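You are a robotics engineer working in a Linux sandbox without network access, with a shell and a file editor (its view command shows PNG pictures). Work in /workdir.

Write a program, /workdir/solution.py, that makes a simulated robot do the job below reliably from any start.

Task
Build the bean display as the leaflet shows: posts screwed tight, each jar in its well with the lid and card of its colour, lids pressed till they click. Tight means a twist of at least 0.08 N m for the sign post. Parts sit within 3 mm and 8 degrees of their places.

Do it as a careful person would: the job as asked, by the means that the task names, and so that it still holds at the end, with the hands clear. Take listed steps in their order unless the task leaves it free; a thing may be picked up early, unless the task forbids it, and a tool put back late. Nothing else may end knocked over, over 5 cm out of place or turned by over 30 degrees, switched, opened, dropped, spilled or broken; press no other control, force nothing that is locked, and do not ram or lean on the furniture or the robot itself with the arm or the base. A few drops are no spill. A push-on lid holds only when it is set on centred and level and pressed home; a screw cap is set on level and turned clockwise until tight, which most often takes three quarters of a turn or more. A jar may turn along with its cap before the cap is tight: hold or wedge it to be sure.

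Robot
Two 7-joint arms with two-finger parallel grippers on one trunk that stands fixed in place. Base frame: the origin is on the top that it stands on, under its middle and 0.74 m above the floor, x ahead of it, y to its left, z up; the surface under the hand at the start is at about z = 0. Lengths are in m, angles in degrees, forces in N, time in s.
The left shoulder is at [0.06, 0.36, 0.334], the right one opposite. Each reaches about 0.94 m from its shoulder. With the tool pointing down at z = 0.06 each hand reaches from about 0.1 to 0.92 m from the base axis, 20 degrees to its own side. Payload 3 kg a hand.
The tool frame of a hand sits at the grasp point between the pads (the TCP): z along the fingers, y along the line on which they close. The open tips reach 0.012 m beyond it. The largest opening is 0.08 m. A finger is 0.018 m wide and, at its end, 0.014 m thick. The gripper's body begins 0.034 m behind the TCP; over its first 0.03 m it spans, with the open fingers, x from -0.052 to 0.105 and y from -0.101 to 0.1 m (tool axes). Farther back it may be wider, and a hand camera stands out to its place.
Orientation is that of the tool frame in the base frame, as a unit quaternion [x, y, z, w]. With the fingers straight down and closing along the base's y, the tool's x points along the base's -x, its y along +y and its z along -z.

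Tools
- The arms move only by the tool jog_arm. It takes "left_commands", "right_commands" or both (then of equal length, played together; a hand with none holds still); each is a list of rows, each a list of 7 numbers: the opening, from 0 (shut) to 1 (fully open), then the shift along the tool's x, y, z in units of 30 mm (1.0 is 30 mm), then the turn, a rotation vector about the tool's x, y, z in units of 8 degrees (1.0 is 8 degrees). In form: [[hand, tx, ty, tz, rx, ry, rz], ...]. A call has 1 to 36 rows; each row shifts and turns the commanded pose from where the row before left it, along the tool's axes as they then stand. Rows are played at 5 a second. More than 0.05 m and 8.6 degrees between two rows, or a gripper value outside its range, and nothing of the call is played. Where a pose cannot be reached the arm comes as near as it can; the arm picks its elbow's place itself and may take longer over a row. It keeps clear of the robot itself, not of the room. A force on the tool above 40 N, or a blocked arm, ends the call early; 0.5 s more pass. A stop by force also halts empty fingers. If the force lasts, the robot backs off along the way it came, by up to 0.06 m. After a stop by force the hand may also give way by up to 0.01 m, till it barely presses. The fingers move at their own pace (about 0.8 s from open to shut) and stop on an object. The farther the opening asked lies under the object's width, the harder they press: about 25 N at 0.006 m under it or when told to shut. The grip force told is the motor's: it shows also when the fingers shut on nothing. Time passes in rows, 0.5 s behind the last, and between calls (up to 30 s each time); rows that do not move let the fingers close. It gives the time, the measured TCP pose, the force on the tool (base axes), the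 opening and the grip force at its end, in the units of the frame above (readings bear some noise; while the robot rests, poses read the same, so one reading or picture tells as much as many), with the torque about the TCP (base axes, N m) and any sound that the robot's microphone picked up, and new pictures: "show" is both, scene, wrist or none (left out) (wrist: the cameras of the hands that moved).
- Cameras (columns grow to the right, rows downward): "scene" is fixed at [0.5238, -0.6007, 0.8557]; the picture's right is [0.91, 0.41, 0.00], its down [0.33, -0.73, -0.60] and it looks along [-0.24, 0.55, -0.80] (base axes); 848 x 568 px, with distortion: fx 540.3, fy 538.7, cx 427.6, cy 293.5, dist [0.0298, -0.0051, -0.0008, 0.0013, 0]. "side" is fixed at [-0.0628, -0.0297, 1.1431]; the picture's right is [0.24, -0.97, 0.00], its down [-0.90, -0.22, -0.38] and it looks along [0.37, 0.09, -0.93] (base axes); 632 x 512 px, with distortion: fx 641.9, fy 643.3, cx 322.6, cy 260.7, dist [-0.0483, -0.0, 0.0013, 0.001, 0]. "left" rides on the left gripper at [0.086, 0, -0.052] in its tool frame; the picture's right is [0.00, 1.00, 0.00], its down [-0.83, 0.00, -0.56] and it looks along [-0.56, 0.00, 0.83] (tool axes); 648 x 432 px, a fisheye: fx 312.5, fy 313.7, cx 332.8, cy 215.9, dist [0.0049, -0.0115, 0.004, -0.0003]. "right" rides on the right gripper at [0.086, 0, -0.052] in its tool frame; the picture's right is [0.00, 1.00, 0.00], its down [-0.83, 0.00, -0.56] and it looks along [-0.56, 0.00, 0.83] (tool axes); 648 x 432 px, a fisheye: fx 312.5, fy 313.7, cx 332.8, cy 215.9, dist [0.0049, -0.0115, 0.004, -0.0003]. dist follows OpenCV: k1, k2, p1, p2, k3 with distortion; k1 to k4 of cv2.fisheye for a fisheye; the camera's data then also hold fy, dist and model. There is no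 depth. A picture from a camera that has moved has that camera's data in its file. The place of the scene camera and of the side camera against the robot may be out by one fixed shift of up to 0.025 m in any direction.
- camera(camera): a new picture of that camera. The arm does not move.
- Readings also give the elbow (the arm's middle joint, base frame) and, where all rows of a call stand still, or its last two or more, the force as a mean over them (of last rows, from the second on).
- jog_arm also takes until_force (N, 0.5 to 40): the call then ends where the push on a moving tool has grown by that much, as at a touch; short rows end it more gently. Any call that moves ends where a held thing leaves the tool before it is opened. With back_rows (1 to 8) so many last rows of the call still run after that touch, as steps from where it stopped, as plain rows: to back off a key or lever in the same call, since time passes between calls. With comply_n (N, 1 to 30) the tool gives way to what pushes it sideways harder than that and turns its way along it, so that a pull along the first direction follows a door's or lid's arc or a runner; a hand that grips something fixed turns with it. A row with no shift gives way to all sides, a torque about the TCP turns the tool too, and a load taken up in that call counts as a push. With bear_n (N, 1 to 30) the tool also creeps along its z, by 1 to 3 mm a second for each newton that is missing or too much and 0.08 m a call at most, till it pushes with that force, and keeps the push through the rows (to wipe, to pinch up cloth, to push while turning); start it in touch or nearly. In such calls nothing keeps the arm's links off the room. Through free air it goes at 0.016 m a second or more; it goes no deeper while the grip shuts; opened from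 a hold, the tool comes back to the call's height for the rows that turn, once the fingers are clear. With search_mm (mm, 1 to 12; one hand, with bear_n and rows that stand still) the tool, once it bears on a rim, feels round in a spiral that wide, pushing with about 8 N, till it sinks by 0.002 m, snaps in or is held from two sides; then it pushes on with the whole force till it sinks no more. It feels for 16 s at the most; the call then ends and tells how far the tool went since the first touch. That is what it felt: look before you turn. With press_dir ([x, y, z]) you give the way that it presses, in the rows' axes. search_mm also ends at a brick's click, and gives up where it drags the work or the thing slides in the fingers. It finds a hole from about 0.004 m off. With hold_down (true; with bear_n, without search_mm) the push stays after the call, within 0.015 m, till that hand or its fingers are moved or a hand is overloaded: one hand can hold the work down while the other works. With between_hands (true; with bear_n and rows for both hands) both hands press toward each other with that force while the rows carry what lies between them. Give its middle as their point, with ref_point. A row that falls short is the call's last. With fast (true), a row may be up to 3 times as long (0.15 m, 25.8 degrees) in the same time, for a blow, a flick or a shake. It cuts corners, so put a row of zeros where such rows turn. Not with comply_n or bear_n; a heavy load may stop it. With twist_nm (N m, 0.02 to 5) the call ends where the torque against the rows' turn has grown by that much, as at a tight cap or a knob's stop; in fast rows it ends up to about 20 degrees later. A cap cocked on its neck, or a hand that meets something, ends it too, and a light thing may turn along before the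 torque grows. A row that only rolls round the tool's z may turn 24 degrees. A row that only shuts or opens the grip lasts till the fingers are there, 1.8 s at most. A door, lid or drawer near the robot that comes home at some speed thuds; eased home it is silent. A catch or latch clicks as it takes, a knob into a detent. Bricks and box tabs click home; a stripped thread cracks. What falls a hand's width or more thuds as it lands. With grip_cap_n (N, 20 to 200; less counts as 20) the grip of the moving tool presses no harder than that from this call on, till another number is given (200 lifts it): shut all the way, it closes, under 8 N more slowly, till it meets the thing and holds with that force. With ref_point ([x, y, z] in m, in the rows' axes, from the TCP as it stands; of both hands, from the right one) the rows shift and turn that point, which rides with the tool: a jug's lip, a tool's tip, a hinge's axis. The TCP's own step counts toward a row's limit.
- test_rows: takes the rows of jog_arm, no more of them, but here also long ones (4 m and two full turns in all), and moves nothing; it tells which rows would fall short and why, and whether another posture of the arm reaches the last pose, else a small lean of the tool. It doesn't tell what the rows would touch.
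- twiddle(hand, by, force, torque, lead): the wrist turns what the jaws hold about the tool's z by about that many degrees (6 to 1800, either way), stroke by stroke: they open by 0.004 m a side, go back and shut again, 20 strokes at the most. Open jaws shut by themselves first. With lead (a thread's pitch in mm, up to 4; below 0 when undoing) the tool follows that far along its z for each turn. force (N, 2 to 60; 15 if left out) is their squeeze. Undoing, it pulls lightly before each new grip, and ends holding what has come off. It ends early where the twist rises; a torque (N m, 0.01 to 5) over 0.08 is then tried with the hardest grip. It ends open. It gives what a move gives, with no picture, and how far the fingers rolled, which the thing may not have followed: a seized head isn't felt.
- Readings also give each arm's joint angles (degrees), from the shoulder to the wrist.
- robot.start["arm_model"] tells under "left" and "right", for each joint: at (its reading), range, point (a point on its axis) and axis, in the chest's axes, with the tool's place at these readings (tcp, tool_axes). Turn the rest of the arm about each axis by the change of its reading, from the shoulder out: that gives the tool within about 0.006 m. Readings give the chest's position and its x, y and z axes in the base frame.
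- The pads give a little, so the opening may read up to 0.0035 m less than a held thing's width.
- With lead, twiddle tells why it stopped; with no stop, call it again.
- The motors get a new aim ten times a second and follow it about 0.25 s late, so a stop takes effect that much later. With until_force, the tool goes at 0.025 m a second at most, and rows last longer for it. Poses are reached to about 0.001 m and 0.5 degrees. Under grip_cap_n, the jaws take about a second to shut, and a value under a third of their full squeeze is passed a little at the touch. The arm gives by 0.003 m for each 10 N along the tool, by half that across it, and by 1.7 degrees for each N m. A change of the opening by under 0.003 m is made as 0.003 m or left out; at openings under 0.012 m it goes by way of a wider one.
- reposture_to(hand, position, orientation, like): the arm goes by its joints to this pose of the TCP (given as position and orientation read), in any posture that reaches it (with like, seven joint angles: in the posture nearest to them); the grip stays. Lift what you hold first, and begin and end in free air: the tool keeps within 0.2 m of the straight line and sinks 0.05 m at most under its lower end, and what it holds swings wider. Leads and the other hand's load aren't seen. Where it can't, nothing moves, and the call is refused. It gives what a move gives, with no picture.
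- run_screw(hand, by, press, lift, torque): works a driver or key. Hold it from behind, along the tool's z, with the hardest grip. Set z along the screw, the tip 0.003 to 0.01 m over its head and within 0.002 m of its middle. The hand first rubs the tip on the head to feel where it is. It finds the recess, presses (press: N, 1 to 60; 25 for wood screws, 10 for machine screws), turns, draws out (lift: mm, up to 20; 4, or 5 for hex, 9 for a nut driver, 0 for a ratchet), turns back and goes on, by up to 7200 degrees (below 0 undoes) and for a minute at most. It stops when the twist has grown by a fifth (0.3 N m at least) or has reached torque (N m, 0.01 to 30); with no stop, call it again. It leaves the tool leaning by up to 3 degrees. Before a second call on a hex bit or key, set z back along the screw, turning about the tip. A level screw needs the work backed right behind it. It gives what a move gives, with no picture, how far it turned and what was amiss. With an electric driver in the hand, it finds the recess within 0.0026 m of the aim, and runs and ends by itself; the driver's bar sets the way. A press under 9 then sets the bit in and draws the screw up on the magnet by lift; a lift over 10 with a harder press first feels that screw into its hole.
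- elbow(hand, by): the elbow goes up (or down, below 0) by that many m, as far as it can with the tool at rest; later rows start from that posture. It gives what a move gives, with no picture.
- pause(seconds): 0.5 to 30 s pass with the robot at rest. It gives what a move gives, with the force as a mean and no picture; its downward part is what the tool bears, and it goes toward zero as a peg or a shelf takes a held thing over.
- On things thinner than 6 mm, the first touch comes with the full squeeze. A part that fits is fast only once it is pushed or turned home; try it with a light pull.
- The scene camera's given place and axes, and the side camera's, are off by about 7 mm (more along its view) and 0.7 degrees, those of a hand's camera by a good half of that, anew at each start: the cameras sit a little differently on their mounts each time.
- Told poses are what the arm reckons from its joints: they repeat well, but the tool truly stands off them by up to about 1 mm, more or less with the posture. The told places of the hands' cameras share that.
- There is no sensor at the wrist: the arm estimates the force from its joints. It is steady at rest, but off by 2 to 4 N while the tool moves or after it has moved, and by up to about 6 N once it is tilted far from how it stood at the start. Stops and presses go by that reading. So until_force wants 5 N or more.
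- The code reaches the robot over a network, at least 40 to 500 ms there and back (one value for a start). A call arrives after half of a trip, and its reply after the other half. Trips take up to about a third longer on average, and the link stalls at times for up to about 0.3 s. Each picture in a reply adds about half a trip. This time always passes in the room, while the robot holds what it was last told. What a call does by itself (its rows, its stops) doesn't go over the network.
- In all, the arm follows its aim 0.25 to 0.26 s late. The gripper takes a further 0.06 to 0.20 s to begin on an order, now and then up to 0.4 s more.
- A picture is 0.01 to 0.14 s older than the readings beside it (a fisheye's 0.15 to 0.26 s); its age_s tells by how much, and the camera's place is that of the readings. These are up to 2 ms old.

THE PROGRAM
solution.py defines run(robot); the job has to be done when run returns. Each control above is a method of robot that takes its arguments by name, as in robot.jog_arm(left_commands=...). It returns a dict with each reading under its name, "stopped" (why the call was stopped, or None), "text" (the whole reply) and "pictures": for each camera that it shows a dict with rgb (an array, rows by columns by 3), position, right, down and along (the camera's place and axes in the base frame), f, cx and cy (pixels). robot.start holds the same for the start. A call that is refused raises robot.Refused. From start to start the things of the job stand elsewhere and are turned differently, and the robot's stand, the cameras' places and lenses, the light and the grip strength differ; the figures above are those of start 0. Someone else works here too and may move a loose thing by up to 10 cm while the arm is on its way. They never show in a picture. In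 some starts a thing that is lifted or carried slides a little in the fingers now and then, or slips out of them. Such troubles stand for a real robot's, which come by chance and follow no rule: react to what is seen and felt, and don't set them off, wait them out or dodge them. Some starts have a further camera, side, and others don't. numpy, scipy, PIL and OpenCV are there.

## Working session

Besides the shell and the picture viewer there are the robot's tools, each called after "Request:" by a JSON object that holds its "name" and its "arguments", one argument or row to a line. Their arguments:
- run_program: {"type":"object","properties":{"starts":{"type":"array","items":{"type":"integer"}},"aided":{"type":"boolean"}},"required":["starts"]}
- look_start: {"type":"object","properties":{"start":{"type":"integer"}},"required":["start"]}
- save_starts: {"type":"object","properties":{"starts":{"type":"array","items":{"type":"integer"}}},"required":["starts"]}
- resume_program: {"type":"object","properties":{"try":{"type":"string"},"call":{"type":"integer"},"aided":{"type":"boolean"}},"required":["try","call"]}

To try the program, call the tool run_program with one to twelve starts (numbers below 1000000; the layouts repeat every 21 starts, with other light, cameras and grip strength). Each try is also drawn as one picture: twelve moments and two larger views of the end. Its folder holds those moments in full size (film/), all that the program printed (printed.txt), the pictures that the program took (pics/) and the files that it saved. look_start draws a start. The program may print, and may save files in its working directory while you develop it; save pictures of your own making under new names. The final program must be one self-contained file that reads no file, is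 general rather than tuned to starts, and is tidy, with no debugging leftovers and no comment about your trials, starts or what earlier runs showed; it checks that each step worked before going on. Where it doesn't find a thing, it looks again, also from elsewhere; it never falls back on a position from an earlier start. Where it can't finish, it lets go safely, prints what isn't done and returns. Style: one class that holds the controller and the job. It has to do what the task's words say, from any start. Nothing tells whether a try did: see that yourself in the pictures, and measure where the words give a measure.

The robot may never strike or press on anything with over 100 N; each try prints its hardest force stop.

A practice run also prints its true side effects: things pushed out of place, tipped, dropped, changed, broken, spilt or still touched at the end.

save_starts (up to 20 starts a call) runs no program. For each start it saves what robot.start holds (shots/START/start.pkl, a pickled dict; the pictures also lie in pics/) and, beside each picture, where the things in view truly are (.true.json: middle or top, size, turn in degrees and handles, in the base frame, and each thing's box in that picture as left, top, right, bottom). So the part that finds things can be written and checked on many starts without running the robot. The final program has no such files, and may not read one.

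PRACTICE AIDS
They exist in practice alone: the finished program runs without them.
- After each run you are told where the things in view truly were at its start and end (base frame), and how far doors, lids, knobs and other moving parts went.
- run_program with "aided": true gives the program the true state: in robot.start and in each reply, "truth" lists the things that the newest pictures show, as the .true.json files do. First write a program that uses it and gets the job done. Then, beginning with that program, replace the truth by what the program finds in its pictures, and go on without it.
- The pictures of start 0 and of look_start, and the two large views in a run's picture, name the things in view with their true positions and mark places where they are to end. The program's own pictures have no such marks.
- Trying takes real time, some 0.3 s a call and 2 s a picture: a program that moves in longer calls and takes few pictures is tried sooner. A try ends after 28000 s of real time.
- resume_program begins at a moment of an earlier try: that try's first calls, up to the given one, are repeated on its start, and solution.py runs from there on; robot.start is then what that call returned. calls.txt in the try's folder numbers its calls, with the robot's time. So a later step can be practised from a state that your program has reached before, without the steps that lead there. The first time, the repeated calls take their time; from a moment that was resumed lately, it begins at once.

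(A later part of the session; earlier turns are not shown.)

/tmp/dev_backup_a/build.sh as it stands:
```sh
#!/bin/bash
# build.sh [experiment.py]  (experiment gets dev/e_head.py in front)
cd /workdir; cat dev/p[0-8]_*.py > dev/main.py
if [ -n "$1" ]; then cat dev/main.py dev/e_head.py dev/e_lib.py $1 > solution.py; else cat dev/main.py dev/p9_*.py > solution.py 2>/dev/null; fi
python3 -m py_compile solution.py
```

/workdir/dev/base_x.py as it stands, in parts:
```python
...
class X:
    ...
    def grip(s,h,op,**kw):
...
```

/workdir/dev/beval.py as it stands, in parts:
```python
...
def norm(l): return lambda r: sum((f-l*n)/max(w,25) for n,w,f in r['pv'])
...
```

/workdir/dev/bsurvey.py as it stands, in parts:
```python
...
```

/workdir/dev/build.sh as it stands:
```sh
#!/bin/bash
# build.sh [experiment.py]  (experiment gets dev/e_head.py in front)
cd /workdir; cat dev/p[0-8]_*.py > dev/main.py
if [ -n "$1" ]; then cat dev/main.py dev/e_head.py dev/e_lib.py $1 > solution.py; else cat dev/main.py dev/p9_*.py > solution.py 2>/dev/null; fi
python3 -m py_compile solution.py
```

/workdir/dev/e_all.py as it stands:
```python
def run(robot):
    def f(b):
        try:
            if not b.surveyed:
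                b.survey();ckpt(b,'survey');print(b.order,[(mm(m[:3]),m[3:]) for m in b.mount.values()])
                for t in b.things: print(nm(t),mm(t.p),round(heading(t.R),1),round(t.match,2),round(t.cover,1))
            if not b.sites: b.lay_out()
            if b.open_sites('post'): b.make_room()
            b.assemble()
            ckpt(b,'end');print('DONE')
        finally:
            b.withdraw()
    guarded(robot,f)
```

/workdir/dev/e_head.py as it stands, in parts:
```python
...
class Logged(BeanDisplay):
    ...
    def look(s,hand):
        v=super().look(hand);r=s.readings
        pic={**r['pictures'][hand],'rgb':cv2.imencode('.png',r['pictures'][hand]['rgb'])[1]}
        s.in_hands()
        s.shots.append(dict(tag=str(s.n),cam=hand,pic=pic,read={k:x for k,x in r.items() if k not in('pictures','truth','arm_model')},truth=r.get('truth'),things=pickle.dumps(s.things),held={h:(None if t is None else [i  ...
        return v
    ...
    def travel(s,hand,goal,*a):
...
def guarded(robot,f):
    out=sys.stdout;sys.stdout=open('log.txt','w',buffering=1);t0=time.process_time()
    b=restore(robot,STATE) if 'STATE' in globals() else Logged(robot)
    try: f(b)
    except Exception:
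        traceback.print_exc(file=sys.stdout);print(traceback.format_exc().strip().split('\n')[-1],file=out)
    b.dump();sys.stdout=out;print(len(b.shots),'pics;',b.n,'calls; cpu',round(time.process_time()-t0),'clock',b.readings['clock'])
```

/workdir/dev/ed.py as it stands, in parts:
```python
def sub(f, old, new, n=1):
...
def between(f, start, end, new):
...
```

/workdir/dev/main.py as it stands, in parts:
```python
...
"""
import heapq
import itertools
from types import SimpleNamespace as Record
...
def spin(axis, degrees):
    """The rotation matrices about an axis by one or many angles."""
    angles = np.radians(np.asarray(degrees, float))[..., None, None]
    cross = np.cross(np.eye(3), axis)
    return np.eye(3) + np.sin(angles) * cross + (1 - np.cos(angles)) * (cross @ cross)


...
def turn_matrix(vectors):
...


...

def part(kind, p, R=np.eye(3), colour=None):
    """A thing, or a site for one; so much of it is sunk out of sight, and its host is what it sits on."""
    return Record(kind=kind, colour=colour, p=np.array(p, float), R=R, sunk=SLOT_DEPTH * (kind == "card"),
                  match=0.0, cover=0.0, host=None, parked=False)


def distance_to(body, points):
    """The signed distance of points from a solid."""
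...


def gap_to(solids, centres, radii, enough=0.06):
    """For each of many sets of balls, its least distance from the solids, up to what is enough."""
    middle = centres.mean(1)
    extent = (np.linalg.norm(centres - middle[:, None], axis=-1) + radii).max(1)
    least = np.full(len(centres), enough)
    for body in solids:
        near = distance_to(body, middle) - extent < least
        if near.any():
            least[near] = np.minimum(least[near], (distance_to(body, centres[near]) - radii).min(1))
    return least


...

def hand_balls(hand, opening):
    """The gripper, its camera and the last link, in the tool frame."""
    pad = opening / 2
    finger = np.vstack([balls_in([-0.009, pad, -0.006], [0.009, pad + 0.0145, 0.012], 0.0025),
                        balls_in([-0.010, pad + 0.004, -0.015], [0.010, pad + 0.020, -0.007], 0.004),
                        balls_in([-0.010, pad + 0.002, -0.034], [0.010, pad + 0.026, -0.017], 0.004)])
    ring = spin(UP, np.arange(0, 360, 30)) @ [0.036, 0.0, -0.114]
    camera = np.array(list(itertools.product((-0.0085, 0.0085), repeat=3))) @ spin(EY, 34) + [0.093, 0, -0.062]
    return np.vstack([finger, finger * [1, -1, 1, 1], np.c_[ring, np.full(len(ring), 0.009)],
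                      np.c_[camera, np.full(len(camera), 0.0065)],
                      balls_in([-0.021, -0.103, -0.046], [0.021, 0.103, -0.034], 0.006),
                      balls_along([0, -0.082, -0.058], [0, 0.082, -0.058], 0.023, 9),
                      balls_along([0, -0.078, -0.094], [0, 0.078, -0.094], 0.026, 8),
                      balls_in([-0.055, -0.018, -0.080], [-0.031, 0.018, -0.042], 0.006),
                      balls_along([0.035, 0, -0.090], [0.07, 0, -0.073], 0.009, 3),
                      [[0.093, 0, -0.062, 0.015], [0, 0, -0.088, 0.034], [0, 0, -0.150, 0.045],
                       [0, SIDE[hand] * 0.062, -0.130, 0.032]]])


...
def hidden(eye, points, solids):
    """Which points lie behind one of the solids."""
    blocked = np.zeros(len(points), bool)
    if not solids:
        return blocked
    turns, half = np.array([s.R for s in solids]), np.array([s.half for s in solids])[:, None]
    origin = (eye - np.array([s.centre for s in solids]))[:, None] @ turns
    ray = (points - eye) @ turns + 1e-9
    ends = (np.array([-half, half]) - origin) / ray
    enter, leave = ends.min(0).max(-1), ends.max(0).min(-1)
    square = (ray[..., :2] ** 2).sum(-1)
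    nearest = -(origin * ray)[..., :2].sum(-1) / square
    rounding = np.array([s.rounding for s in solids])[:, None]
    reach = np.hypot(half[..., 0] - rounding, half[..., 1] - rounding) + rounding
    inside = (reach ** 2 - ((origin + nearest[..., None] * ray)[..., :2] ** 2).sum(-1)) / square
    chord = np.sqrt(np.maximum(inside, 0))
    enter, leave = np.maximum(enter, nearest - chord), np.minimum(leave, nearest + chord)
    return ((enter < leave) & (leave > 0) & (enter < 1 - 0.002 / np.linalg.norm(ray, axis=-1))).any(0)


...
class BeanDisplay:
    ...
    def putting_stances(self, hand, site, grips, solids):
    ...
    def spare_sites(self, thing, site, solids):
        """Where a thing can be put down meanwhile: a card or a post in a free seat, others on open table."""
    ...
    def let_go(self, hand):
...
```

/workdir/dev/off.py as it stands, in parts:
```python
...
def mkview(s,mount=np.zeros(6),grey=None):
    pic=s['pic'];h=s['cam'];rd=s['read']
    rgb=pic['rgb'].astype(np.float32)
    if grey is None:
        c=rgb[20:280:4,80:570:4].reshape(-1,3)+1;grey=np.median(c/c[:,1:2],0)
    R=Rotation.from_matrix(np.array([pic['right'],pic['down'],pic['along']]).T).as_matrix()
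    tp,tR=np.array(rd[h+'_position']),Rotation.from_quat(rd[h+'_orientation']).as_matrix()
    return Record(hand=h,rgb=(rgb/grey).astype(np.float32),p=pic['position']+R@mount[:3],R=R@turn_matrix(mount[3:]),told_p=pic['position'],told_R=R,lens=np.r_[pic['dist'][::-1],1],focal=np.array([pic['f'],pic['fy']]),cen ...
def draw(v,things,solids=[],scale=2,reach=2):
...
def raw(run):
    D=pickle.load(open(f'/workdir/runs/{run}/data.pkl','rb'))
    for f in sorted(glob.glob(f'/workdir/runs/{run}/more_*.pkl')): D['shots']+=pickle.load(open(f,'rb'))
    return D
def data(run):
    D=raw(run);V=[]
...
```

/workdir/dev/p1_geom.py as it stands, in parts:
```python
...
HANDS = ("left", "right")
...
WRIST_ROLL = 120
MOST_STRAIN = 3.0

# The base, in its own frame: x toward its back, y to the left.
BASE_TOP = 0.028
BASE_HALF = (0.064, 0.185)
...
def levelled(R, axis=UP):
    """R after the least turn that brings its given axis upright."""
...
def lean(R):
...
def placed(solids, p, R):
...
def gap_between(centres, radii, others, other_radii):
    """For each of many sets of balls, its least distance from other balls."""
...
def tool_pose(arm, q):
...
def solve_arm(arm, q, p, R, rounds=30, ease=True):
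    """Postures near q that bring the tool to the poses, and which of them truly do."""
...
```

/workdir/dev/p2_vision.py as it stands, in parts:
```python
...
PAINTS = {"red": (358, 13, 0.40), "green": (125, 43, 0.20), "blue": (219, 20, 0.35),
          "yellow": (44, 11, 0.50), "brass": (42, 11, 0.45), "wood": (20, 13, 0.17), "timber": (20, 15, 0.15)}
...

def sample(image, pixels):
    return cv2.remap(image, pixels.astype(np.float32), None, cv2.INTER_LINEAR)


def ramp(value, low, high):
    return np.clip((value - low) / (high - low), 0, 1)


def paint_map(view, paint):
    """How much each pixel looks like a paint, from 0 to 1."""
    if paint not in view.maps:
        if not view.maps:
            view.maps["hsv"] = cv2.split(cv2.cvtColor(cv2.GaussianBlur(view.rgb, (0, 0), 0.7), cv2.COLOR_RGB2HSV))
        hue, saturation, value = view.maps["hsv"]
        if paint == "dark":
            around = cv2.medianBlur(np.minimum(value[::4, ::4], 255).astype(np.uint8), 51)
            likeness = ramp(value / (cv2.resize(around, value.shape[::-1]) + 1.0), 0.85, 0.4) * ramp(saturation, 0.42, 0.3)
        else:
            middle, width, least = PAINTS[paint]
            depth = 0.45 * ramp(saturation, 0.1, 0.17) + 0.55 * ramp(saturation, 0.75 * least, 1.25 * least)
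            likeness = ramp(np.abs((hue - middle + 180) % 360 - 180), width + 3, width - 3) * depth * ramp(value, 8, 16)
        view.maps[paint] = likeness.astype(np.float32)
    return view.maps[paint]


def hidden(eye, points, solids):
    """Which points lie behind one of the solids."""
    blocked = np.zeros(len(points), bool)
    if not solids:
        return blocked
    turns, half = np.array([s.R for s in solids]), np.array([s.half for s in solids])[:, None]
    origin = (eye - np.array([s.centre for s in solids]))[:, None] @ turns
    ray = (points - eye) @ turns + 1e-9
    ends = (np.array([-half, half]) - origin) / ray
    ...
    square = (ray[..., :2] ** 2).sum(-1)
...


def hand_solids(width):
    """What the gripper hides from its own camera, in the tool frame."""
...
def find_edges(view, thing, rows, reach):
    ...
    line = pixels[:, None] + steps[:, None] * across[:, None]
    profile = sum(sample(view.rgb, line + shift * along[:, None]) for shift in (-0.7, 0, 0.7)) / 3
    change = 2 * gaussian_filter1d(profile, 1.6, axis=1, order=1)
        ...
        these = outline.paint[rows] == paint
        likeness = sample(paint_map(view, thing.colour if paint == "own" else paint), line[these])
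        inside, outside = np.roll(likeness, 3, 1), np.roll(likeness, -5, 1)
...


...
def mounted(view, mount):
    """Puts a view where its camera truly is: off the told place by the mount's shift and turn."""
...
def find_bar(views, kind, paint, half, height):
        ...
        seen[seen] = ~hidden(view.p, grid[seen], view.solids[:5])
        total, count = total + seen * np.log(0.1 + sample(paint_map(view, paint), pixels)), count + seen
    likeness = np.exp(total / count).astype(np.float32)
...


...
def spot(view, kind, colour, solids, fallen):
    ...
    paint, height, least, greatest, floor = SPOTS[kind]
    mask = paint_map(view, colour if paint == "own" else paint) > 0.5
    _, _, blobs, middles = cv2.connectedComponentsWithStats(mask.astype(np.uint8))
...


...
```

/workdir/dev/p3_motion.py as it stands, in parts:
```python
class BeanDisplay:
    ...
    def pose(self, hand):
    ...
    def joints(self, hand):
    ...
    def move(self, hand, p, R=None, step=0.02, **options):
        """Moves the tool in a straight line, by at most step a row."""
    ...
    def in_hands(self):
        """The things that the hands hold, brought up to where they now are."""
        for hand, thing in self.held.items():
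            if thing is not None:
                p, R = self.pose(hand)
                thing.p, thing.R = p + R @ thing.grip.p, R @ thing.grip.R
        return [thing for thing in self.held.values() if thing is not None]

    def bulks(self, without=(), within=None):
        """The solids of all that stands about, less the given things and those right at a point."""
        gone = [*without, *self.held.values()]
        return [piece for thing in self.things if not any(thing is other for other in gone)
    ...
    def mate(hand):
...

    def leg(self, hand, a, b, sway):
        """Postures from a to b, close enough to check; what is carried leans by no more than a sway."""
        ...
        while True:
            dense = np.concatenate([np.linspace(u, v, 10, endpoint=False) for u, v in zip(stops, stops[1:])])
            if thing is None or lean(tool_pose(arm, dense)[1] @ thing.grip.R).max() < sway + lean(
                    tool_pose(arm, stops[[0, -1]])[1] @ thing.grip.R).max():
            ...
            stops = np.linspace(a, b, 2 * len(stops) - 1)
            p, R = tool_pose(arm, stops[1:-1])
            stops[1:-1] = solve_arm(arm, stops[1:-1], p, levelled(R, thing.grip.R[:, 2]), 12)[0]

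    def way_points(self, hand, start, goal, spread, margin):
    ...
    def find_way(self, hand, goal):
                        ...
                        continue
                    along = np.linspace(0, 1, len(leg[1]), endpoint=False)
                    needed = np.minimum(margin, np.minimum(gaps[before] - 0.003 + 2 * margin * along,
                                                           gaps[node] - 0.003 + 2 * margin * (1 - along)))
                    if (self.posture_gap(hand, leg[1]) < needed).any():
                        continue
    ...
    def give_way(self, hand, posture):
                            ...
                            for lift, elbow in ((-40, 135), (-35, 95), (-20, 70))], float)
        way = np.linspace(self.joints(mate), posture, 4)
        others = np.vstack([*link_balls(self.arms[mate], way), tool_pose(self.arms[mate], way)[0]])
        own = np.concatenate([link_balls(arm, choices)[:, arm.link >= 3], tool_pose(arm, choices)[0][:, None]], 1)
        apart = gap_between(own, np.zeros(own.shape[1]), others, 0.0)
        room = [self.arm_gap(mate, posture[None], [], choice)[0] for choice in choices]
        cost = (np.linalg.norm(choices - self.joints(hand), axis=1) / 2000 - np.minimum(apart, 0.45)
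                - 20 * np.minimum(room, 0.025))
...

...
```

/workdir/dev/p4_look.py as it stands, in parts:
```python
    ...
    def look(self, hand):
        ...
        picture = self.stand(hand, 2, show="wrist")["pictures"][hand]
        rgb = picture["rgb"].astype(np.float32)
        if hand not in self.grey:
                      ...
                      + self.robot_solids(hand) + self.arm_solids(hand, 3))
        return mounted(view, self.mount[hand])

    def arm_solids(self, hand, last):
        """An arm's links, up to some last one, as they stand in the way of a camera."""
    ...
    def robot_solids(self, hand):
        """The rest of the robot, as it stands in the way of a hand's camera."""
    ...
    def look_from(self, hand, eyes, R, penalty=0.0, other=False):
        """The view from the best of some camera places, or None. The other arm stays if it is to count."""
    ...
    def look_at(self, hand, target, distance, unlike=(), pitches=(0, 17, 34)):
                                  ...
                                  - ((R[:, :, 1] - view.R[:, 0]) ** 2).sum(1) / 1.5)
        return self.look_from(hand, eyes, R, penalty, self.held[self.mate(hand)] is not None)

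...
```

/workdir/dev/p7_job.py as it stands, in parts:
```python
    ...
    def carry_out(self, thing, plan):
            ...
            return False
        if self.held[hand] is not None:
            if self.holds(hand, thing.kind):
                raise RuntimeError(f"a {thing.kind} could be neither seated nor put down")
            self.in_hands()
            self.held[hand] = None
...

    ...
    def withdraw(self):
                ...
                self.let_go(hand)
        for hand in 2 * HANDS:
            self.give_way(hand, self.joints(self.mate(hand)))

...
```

```bash
cd /workdir && cat > dev/t.py <<'E'
from ed import *
between('p2_vision.py','def sample(image','def ramp','''def sample(image, pixels):
    return cv2.remap(image, pixels.astype(np.float32), None, cv2.INTER_LINEAR).astype(np.float32)


''')
between('p2_vision.py','def paint_map','def hidden','''def paint_maps(rgb):
    """For each paint, how much each pixel of a picture without colour cast looks like it, from 0 to 255."""
    hue, saturation, value = cv2.split(cv2.cvtColor(cv2.GaussianBlur(rgb, (0, 0), 0.7), cv2.COLOR_RGB2HSV))
    around = cv2.resize(cv2.medianBlur(np.minimum(value[::4, ::4], 255).astype(np.uint8), 51), value.shape[::-1])
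    maps = {"dark": ramp(value / (around + 1.0), 0.85, 0.4) * ramp(saturation, 0.42, 0.3)}
    for paint, (middle, width, least) in PAINTS.items():
        depth = 0.45 * ramp(saturation, 0.1, 0.17) + 0.55 * ramp(saturation, 0.75 * least, 1.25 * least)
        maps[paint] = ramp(np.abs((hue - middle + 180) % 360 - 180), width + 3, width - 3) * depth * ramp(value, 8, 16)
    return {paint: np.rint(255 * likeness).astype(np.uint8) for paint, likeness in maps.items()}


''')
sub('p2_vision.py','''for shift in (-0.7, 0, 0.7)) / 3''','''for shift in (-0.7, 0, 0.7)) / (3 * view.grey)''')
sub('p2_vision.py','''sample(paint_map(view, thing.colour if paint == "own" else paint), line[these])''','''sample(view.maps[thing.colour if paint == "own" else paint], line[these]) / 255''')
sub('p2_vision.py','''sample(paint_map(view, paint), pixels))''','''sample(view.maps[paint], pixels) / 255)''')
sub('p2_vision.py','''paint_map(view, colour if paint == "own" else paint) > 0.5''','''view.maps[colour if paint == "own" else paint] > 127''')
between('p4_look.py','''        rgb = picture["rgb"].astype''','''        return mounted(view''','''        rgb = np.array(picture["rgb"], np.uint8)
        tints = rgb[20:280:4, 80:-80:4].reshape(-1, 3).astype(np.float32) + 1
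        grey = self.grey.setdefault(hand, np.median(tints / tints[:, 1:2], 0))
        axes = np.array([picture["right"], picture["down"], picture["along"]]).T
        view = Record(hand=hand, rgb=rgb, grey=grey, maps=paint_maps(rgb / grey), told_p=np.array(picture["position"]),
                      told_R=Rotation.from_matrix(axes).as_matrix(), lens=np.r_[picture["dist"][::-1], 1],
                      focal=np.array([picture["f"], picture["fy"]]), centre=np.array([picture["cx"], picture["cy"]]),
                      solids=placed(hand_solids(self.width(hand)), *self.pose(hand))
                      + self.robot_solids(hand) + self.arm_solids(hand, 3))
''')
sub('p4_look.py','''return self.look_from(hand, eyes, R, penalty, self.held[self.mate(hand)] is not None)''','''return self.look_from(hand, eyes, R, penalty)''')
sub('p3_motion.py','''    def leg(self''','''    def upright(self, hand, q, p, R):
        """Postures near q that bring the tool to the poses, but for the tilt that keeps its load upright."""
        thing = self.held[hand]
        return solve_arm(self.arms[hand], q, p, R if thing is None else levelled(R, thing.grip.R[:, 2]), 15)[0]

    def leg(self''')
sub('p3_motion.py','''            dense = np.concatenate([np.linspace(u, v, 10, endpoint=False) for u, v in zip(stops, stops[1:])])
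''','''            sweeps = (np.linalg.norm(np.diff(tool_pose(arm, stops)[0], axis=0), axis=1)
                      + HAND_RADIUS * np.radians(np.abs(np.diff(stops, axis=0)).max(1)))
            dense = np.concatenate([np.linspace(u, v, 4 + int(sweep / CHECK_STEP), endpoint=False)
                                    for u, v, sweep in zip(stops, stops[1:], sweeps)])
''')
sub('p3_motion.py','''            p, R = tool_pose(arm, stops[1:-1])
            stops[1:-1] = solve_arm(arm, stops[1:-1], p, levelled(R, thing.grip.R[:, 2]), 12)[0]
''','''            stops[1:-1] = self.upright(hand, stops[1:-1], *tool_pose(arm, stops[1:-1]))
''')
sub('p3_motion.py','''        if thing is not None:
            R = levelled(R, thing.grip.R[:, 2])
        q = np.vstack([solve_arm(arm, q, p, R, 15)[0], *self.trail[hand][-10:]])
        upright = thing is None or lean(tool_pose(arm, q)[1] @ thing.grip.R) < 5
        return q[upright & (self''','''        q = np.vstack([self.upright(hand, q, p, R), *self.trail[hand][-10:]])
        level = thing is None or lean(tool_pose(arm, q)[1] @ thing.grip.R) < 5
        return q[level & (self''')
sub('p3_motion.py','''                    along = np.linspace(0, 1, len(leg[1]), endpoint=False)
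                    needed = np.minimum(margin, np.minimum(gaps[before] - 0.003 + 2 * margin * along,
                                                           gaps[node] - 0.003 + 2 * margin * (1 - along)))
''','''                    gain = 0.0015 * np.arange(len(leg[1])) - 0.003
                    needed = np.minimum(margin, np.minimum(gaps[before] + gain, gaps[node] + gain[::-1]))
''')
sub('p3_motion.py','''        way = np.linspace(self.joints(mate), posture, 4)
''','''        if self.held[hand] is not None:
            choices = self.upright(hand, choices, *tool_pose(arm, choices))
        way = np.linspace(self.joints(mate), posture, 4)
''')
sub('p3_motion.py','''        apart = gap_between(own''','''        away = gap_between(own''')
sub('p3_motion.py','''np.minimum(apart, 0.45)''','''np.minimum(away, 0.45)''')
sub('p1_geom.py','''MOST_STRAIN = 3.0
''','''MOST_STRAIN = 3.0
# A way is checked each time that the hand, out to its radius, has moved by this step.
HAND_RADIUS, CHECK_STEP = 0.12, 0.012
''')
between('p7_job.py','''        for hand, thing in self.held.items():
            if thing is not None:
                self.move''','''        for hand in 2 * HANDS''','''        for hand, thing in self.held.items():
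            if thing is not None:
                for site in [thing.origin, *self.spare_sites(thing, None, self.solids())]:
                    stances = self.putting_stances(hand, site, [thing.grip], self.solids())
                    if stances and self.travel(hand, stances[0].above):
                        break
                self.move(hand, self.aim[hand][0] * [1, 1, 0], step=0.01, until_force=7)
                self.let_go(hand)
''')
sub('e_head.py' if 'imencode' in open('/workdir/dev/e_head.py').read() else 'e_lib.py',"""'rgb':cv2.imencode('.png',r['pictures'][hand]['rgb'])[1]}""","""'rgb':None}""")
sub('off.py',"""    return Record(hand=h,rgb=(rgb/grey).astype(np.float32),""","""    grey=grey.astype(np.float32)
    return Record(hand=h,rgb=pic['rgb'],""")
sub('off.py',"maps={},","maps=paint_maps(rgb/grey),")
sub('off.py',"""    return D
def data""","""    files=sorted(glob.glob(f'/workdir/runs/{run}/pics/*_left.png')+glob.glob(f'/workdir/runs/{run}/pics/*_right.png'),key=lambda f:int(f.split('/')[-1].split('_')[0]))
    for s,f in zip(D['shots'][::-1],files[::-1]):
        if s['pic']['rgb'] is None:
            assert f.endswith(s['cam']+'.png');s['pic']['rgb']=cv2.imencode('.bmp',cv2.imread(f)[...,::-1])[1]
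    return D
def data""")
E
cd dev && python3 t.py && cd .. && dev/build.sh dev/e_all.py && cd dev && export OMP_NUM_THREADS=1 && (/usr/bin/time -v python3 bsurvey.py 031_start66 029_start13 2>&1 | grep "start\|Maximum res" & python3 watchtest.py 031_start66; wait)
```

```text
031_start66 [ 0.22 -0.15] 179 s 220 hops SLIDE base [ 19. -26.] | po:r0 c1 s0.1 [d31 x9 v7/10] | po:l0 c2 s0.2 [d32 x8 v7/10] | ja:r42 c7 s1.2 [d38 x5 v3/10] | ja:r-30 c4 s0.1 [d29 x8 v5/10] | ja:r-15 c2 s0.1 [d30 x8 v6/10] | ja:r0 c1 s0.2 [d30 x9 v7/10] | li:r42 c11 s0.0 [d38 x7 v4/4] | li:r42 c6 s0.6 [d20 x9 v4/8] | li:l-15 c4 s0.2 [d29 x8 v6/8] | li:l15 c3 s0.1 [d28 x9 v6/8] 16s | ca:l30 c9 s0.4 [d21 x5 v8/5] | ca:r-15 c8 s1.6 [d21 x5 v8/5] | ca:r30 c6 s0.9 [d29 x4 v7/6] | ca:l-15 c5 s0.4 [d29 x9 v8/6] 9s | si:l0 c5 s0.1 [d28 x9 v10/10] | fi:r0 c2 s0.1 [d21 x7 v3/10] | fi:l15 c5 s0.3 [d29 x2 v8/10]
```

```bash
cd /workdir/dev && export OMP_NUM_THREADS=1 && echo 'import resource;print("RSS MB",resource.getrusage(resource.RUSAGE_SELF).ru_maxrss//1024)' >> bsurvey.py && (python3 bsurvey.py 029_start13 & python3 -m cProfile -o out/prof watchtest.py 031_start66 | cut -c1-60; wait); python3 -c "
import pstats;pstats.Stats('out/prof').sort_stats('cumtime').print_stats('main.py',22)" | cut -c1-130 | tail -26
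```

```text
029_start13 post:0.76/0.00/0.0 finial:0.93/0.20/0.0 sign:0.85/0.21/0.0 jar:0.83/0.31/0.0 lid:0.83/0.31/0.0 card:0.91/0.22/0.0 disc:0.93/0.62/0.0
RSS MB 355
031_start66 [ 0.22 -0.15] 218 s 220 hops SLIDE base [ 19. -2

   ncalls  tottime  percall  cumtime  percall filename:lineno(function)
        6    0.004    0.001  190.932   31.822 /workdir/dev/main.py:1793(do_step)
      382    7.293    0.019  104.858    0.274 /workdir/dev/main.py:1215(stances)
       53    0.003    0.000   97.285    1.836 /workdir/dev/main.py:1003(travel)
       79    0.376    0.005   91.005    1.152 /workdir/dev/main.py:955(find_way)
    46758   11.406    0.000   87.615    0.002 /workdir/dev/main.py:158(gap_to)
       45    0.015    0.000   84.800    1.884 /workdir/dev/main.py:1248(plan)
       17    0.005    0.000   79.853    4.697 /workdir/dev/main.py:1718(choose)
     3829    0.120    0.000   78.689    0.021 /workdir/dev/main.py:894(posture_gap)
     5294    1.597    0.000   55.235    0.010 /workdir/dev/main.py:868(arm_gap)
     1017    5.605    0.006   50.699    0.050 /workdir/dev/main.py:350(solve_arm)
   523189   46.321    0.000   46.321    0.000 /workdir/dev/main.py:150(distance_to)
    50902    9.141    0.000   45.219    0.001 /workdir/dev/main.py:327(link_motions)
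      361    0.045    0.000   42.365    0.117 /workdir/dev/main.py:903(postures_for)
       17    0.021    0.001   41.604    2.447 /workdir/dev/main.py:1087(watch)
      178    0.013    0.000   40.358    0.227 /workdir/dev/main.py:1244(putting_stances)
       24    0.004    0.000   37.440    1.560 /workdir/dev/main.py:1061(look_from)
   410228    9.007    0.000   36.780    0.000 /workdir/dev/main.py:95(spin)
       35    0.015    0.000   26.824    0.766 /workdir/dev/main.py:985(give_way)
     3829    1.258    0.000   25.368    0.007 /workdir/dev/main.py:865(hand_gap)
        1    0.001    0.001   21.954   21.954 /workdir/dev/main.py:1689(make_room)
       70    0.001    0.000   20.787    0.297 /workdir/dev/main.py:1000(<genexpr>)
    14198    0.884    0.000   18.471    0.001 /workdir/dev/main.py:188(hand_balls)
```

```bash
cd /workdir && cat > dev/t.py <<'E'
from ed import *
sub('p1_geom.py','import heapq\n','import functools\nimport heapq\n')
sub('p1_geom.py','def hand_balls(','@functools.lru_cache(64)\ndef hand_balls(')
sub('p1_geom.py','''    cross = np.cross(np.eye(3), axis)
    return np.eye(3) + np.sin''','''    x, y, z = axis
    cross = np.array([[0, -z, y], [z, 0, -x], [-y, x, 0]])
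    return np.eye(3) + np.sin''')
sub('p1_geom.py','''def part(kind''','''def stacked(solids):
    """Many solids as one, with an axis for them in front."""
    return Record(centre=np.array([[s.centre] for s in solids]), half=np.array([[s.half] for s in solids]),
                  rounding=np.array([[s.rounding] for s in solids]), R=np.array([s.R for s in solids]))


def part(kind''')
sub('p1_geom.py','''    for body in solids:
        near = distance_to(body, middle) - extent < least
''','''    for body, bound in zip(solids, solids and distance_to(stacked(solids), middle) - extent):
        near = bound < least
''')
between('p2_vision.py','''    blocked = np.zeros(len(points), bool)''','''    ends = (np''','''    if not solids:
        return np.zeros(len(points), bool)
    bodies = stacked(solids)
    half, rounding = bodies.half, bodies.rounding
    origin, ray = (eye - bodies.centre) @ bodies.R, (points - eye) @ bodies.R + 1e-9
''')
sub('p2_vision.py','''    rounding = np.array([s.rounding for s in solids])[:, None]
''','')
E
cd dev && python3 t.py && cd .. && dev/build.sh dev/e_all.py && cd dev && export OMP_NUM_THREADS=1 && python3 -c "
from main import *
a=np.array([.3,.4,.5]);a/=np.linalg.norm(a);print(abs(spin(a,33)-turn_matrix(33*a)).max())" && (python3 watchtest.py 031_start66 029_start44 029_start46 029_start49 > out/w1.txt & python3 watchtest.py 029_start51 029_start53 029_start20 029_start47 > out/w2.txt; wait); cat out/w1.txt out/w2.txt | sed 's/ | [a-z*]*:[lr][-0-9]* c[0-9]* s[0-9.]* \[d[^]]*\]//g' | cut -c1-400
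```

```text
1.1102230246251565e-16
Still running in the background as job /tmp/bash_jobs.1000/352f0e8d4ae8 (pid 8208).
```

```bash
cat /tmp/bash_jobs.1000/352f0e8d4ae8/stdout /tmp/bash_jobs.1000/352f0e8d4ae8/stderr; cd /workdir
```

```text
1.1102230246251565e-16
031_start66 [ 0.22 -0.15] 153 s 220 hops SLIDE base [ 19. -26.] 11s
029_start44 [ 0.27 -0.14] 166 s 202 hops SLIDE base [19. 26.] 11s
029_start46 [ 0.27 -0.14] 121 s 216 hops SLIDE base [19. 26.]
029_start49 [ 0.26 -0.14] 127 s 192 hops SLIDE base [ 6. 31.]
029_start51 [ 0.24 -0.08] 121 s 207 hops SLIDE base [31. -6.] 7s
029_start53 [0.25 0.13] 148 s 206 hops fi*:r0 c4 s0.0 [d38 x9 v1/10] 7s 9s
029_start20 [0.25 0.03] 175 s 207 hops po:r0 c1 s0.1 [d24 x7 v7/10] 10s 9s 10s
029_start47 [ 0.26 -0.14] 179 s 186 hops SLIDE base [ 6. 31.] 19s
```

```bash
cd /workdir && sed -i "s/'clock',b.readings\['clock'\])/'clock',b.readings['clock'],'MB',__import__('resource').getrusage(0).ru_maxrss\/\/1024)/" dev/e_head.py dev/e_lib.py && dev/build.sh dev/e_all.py && grep -c getrusage solution.py
```

```text
1
```

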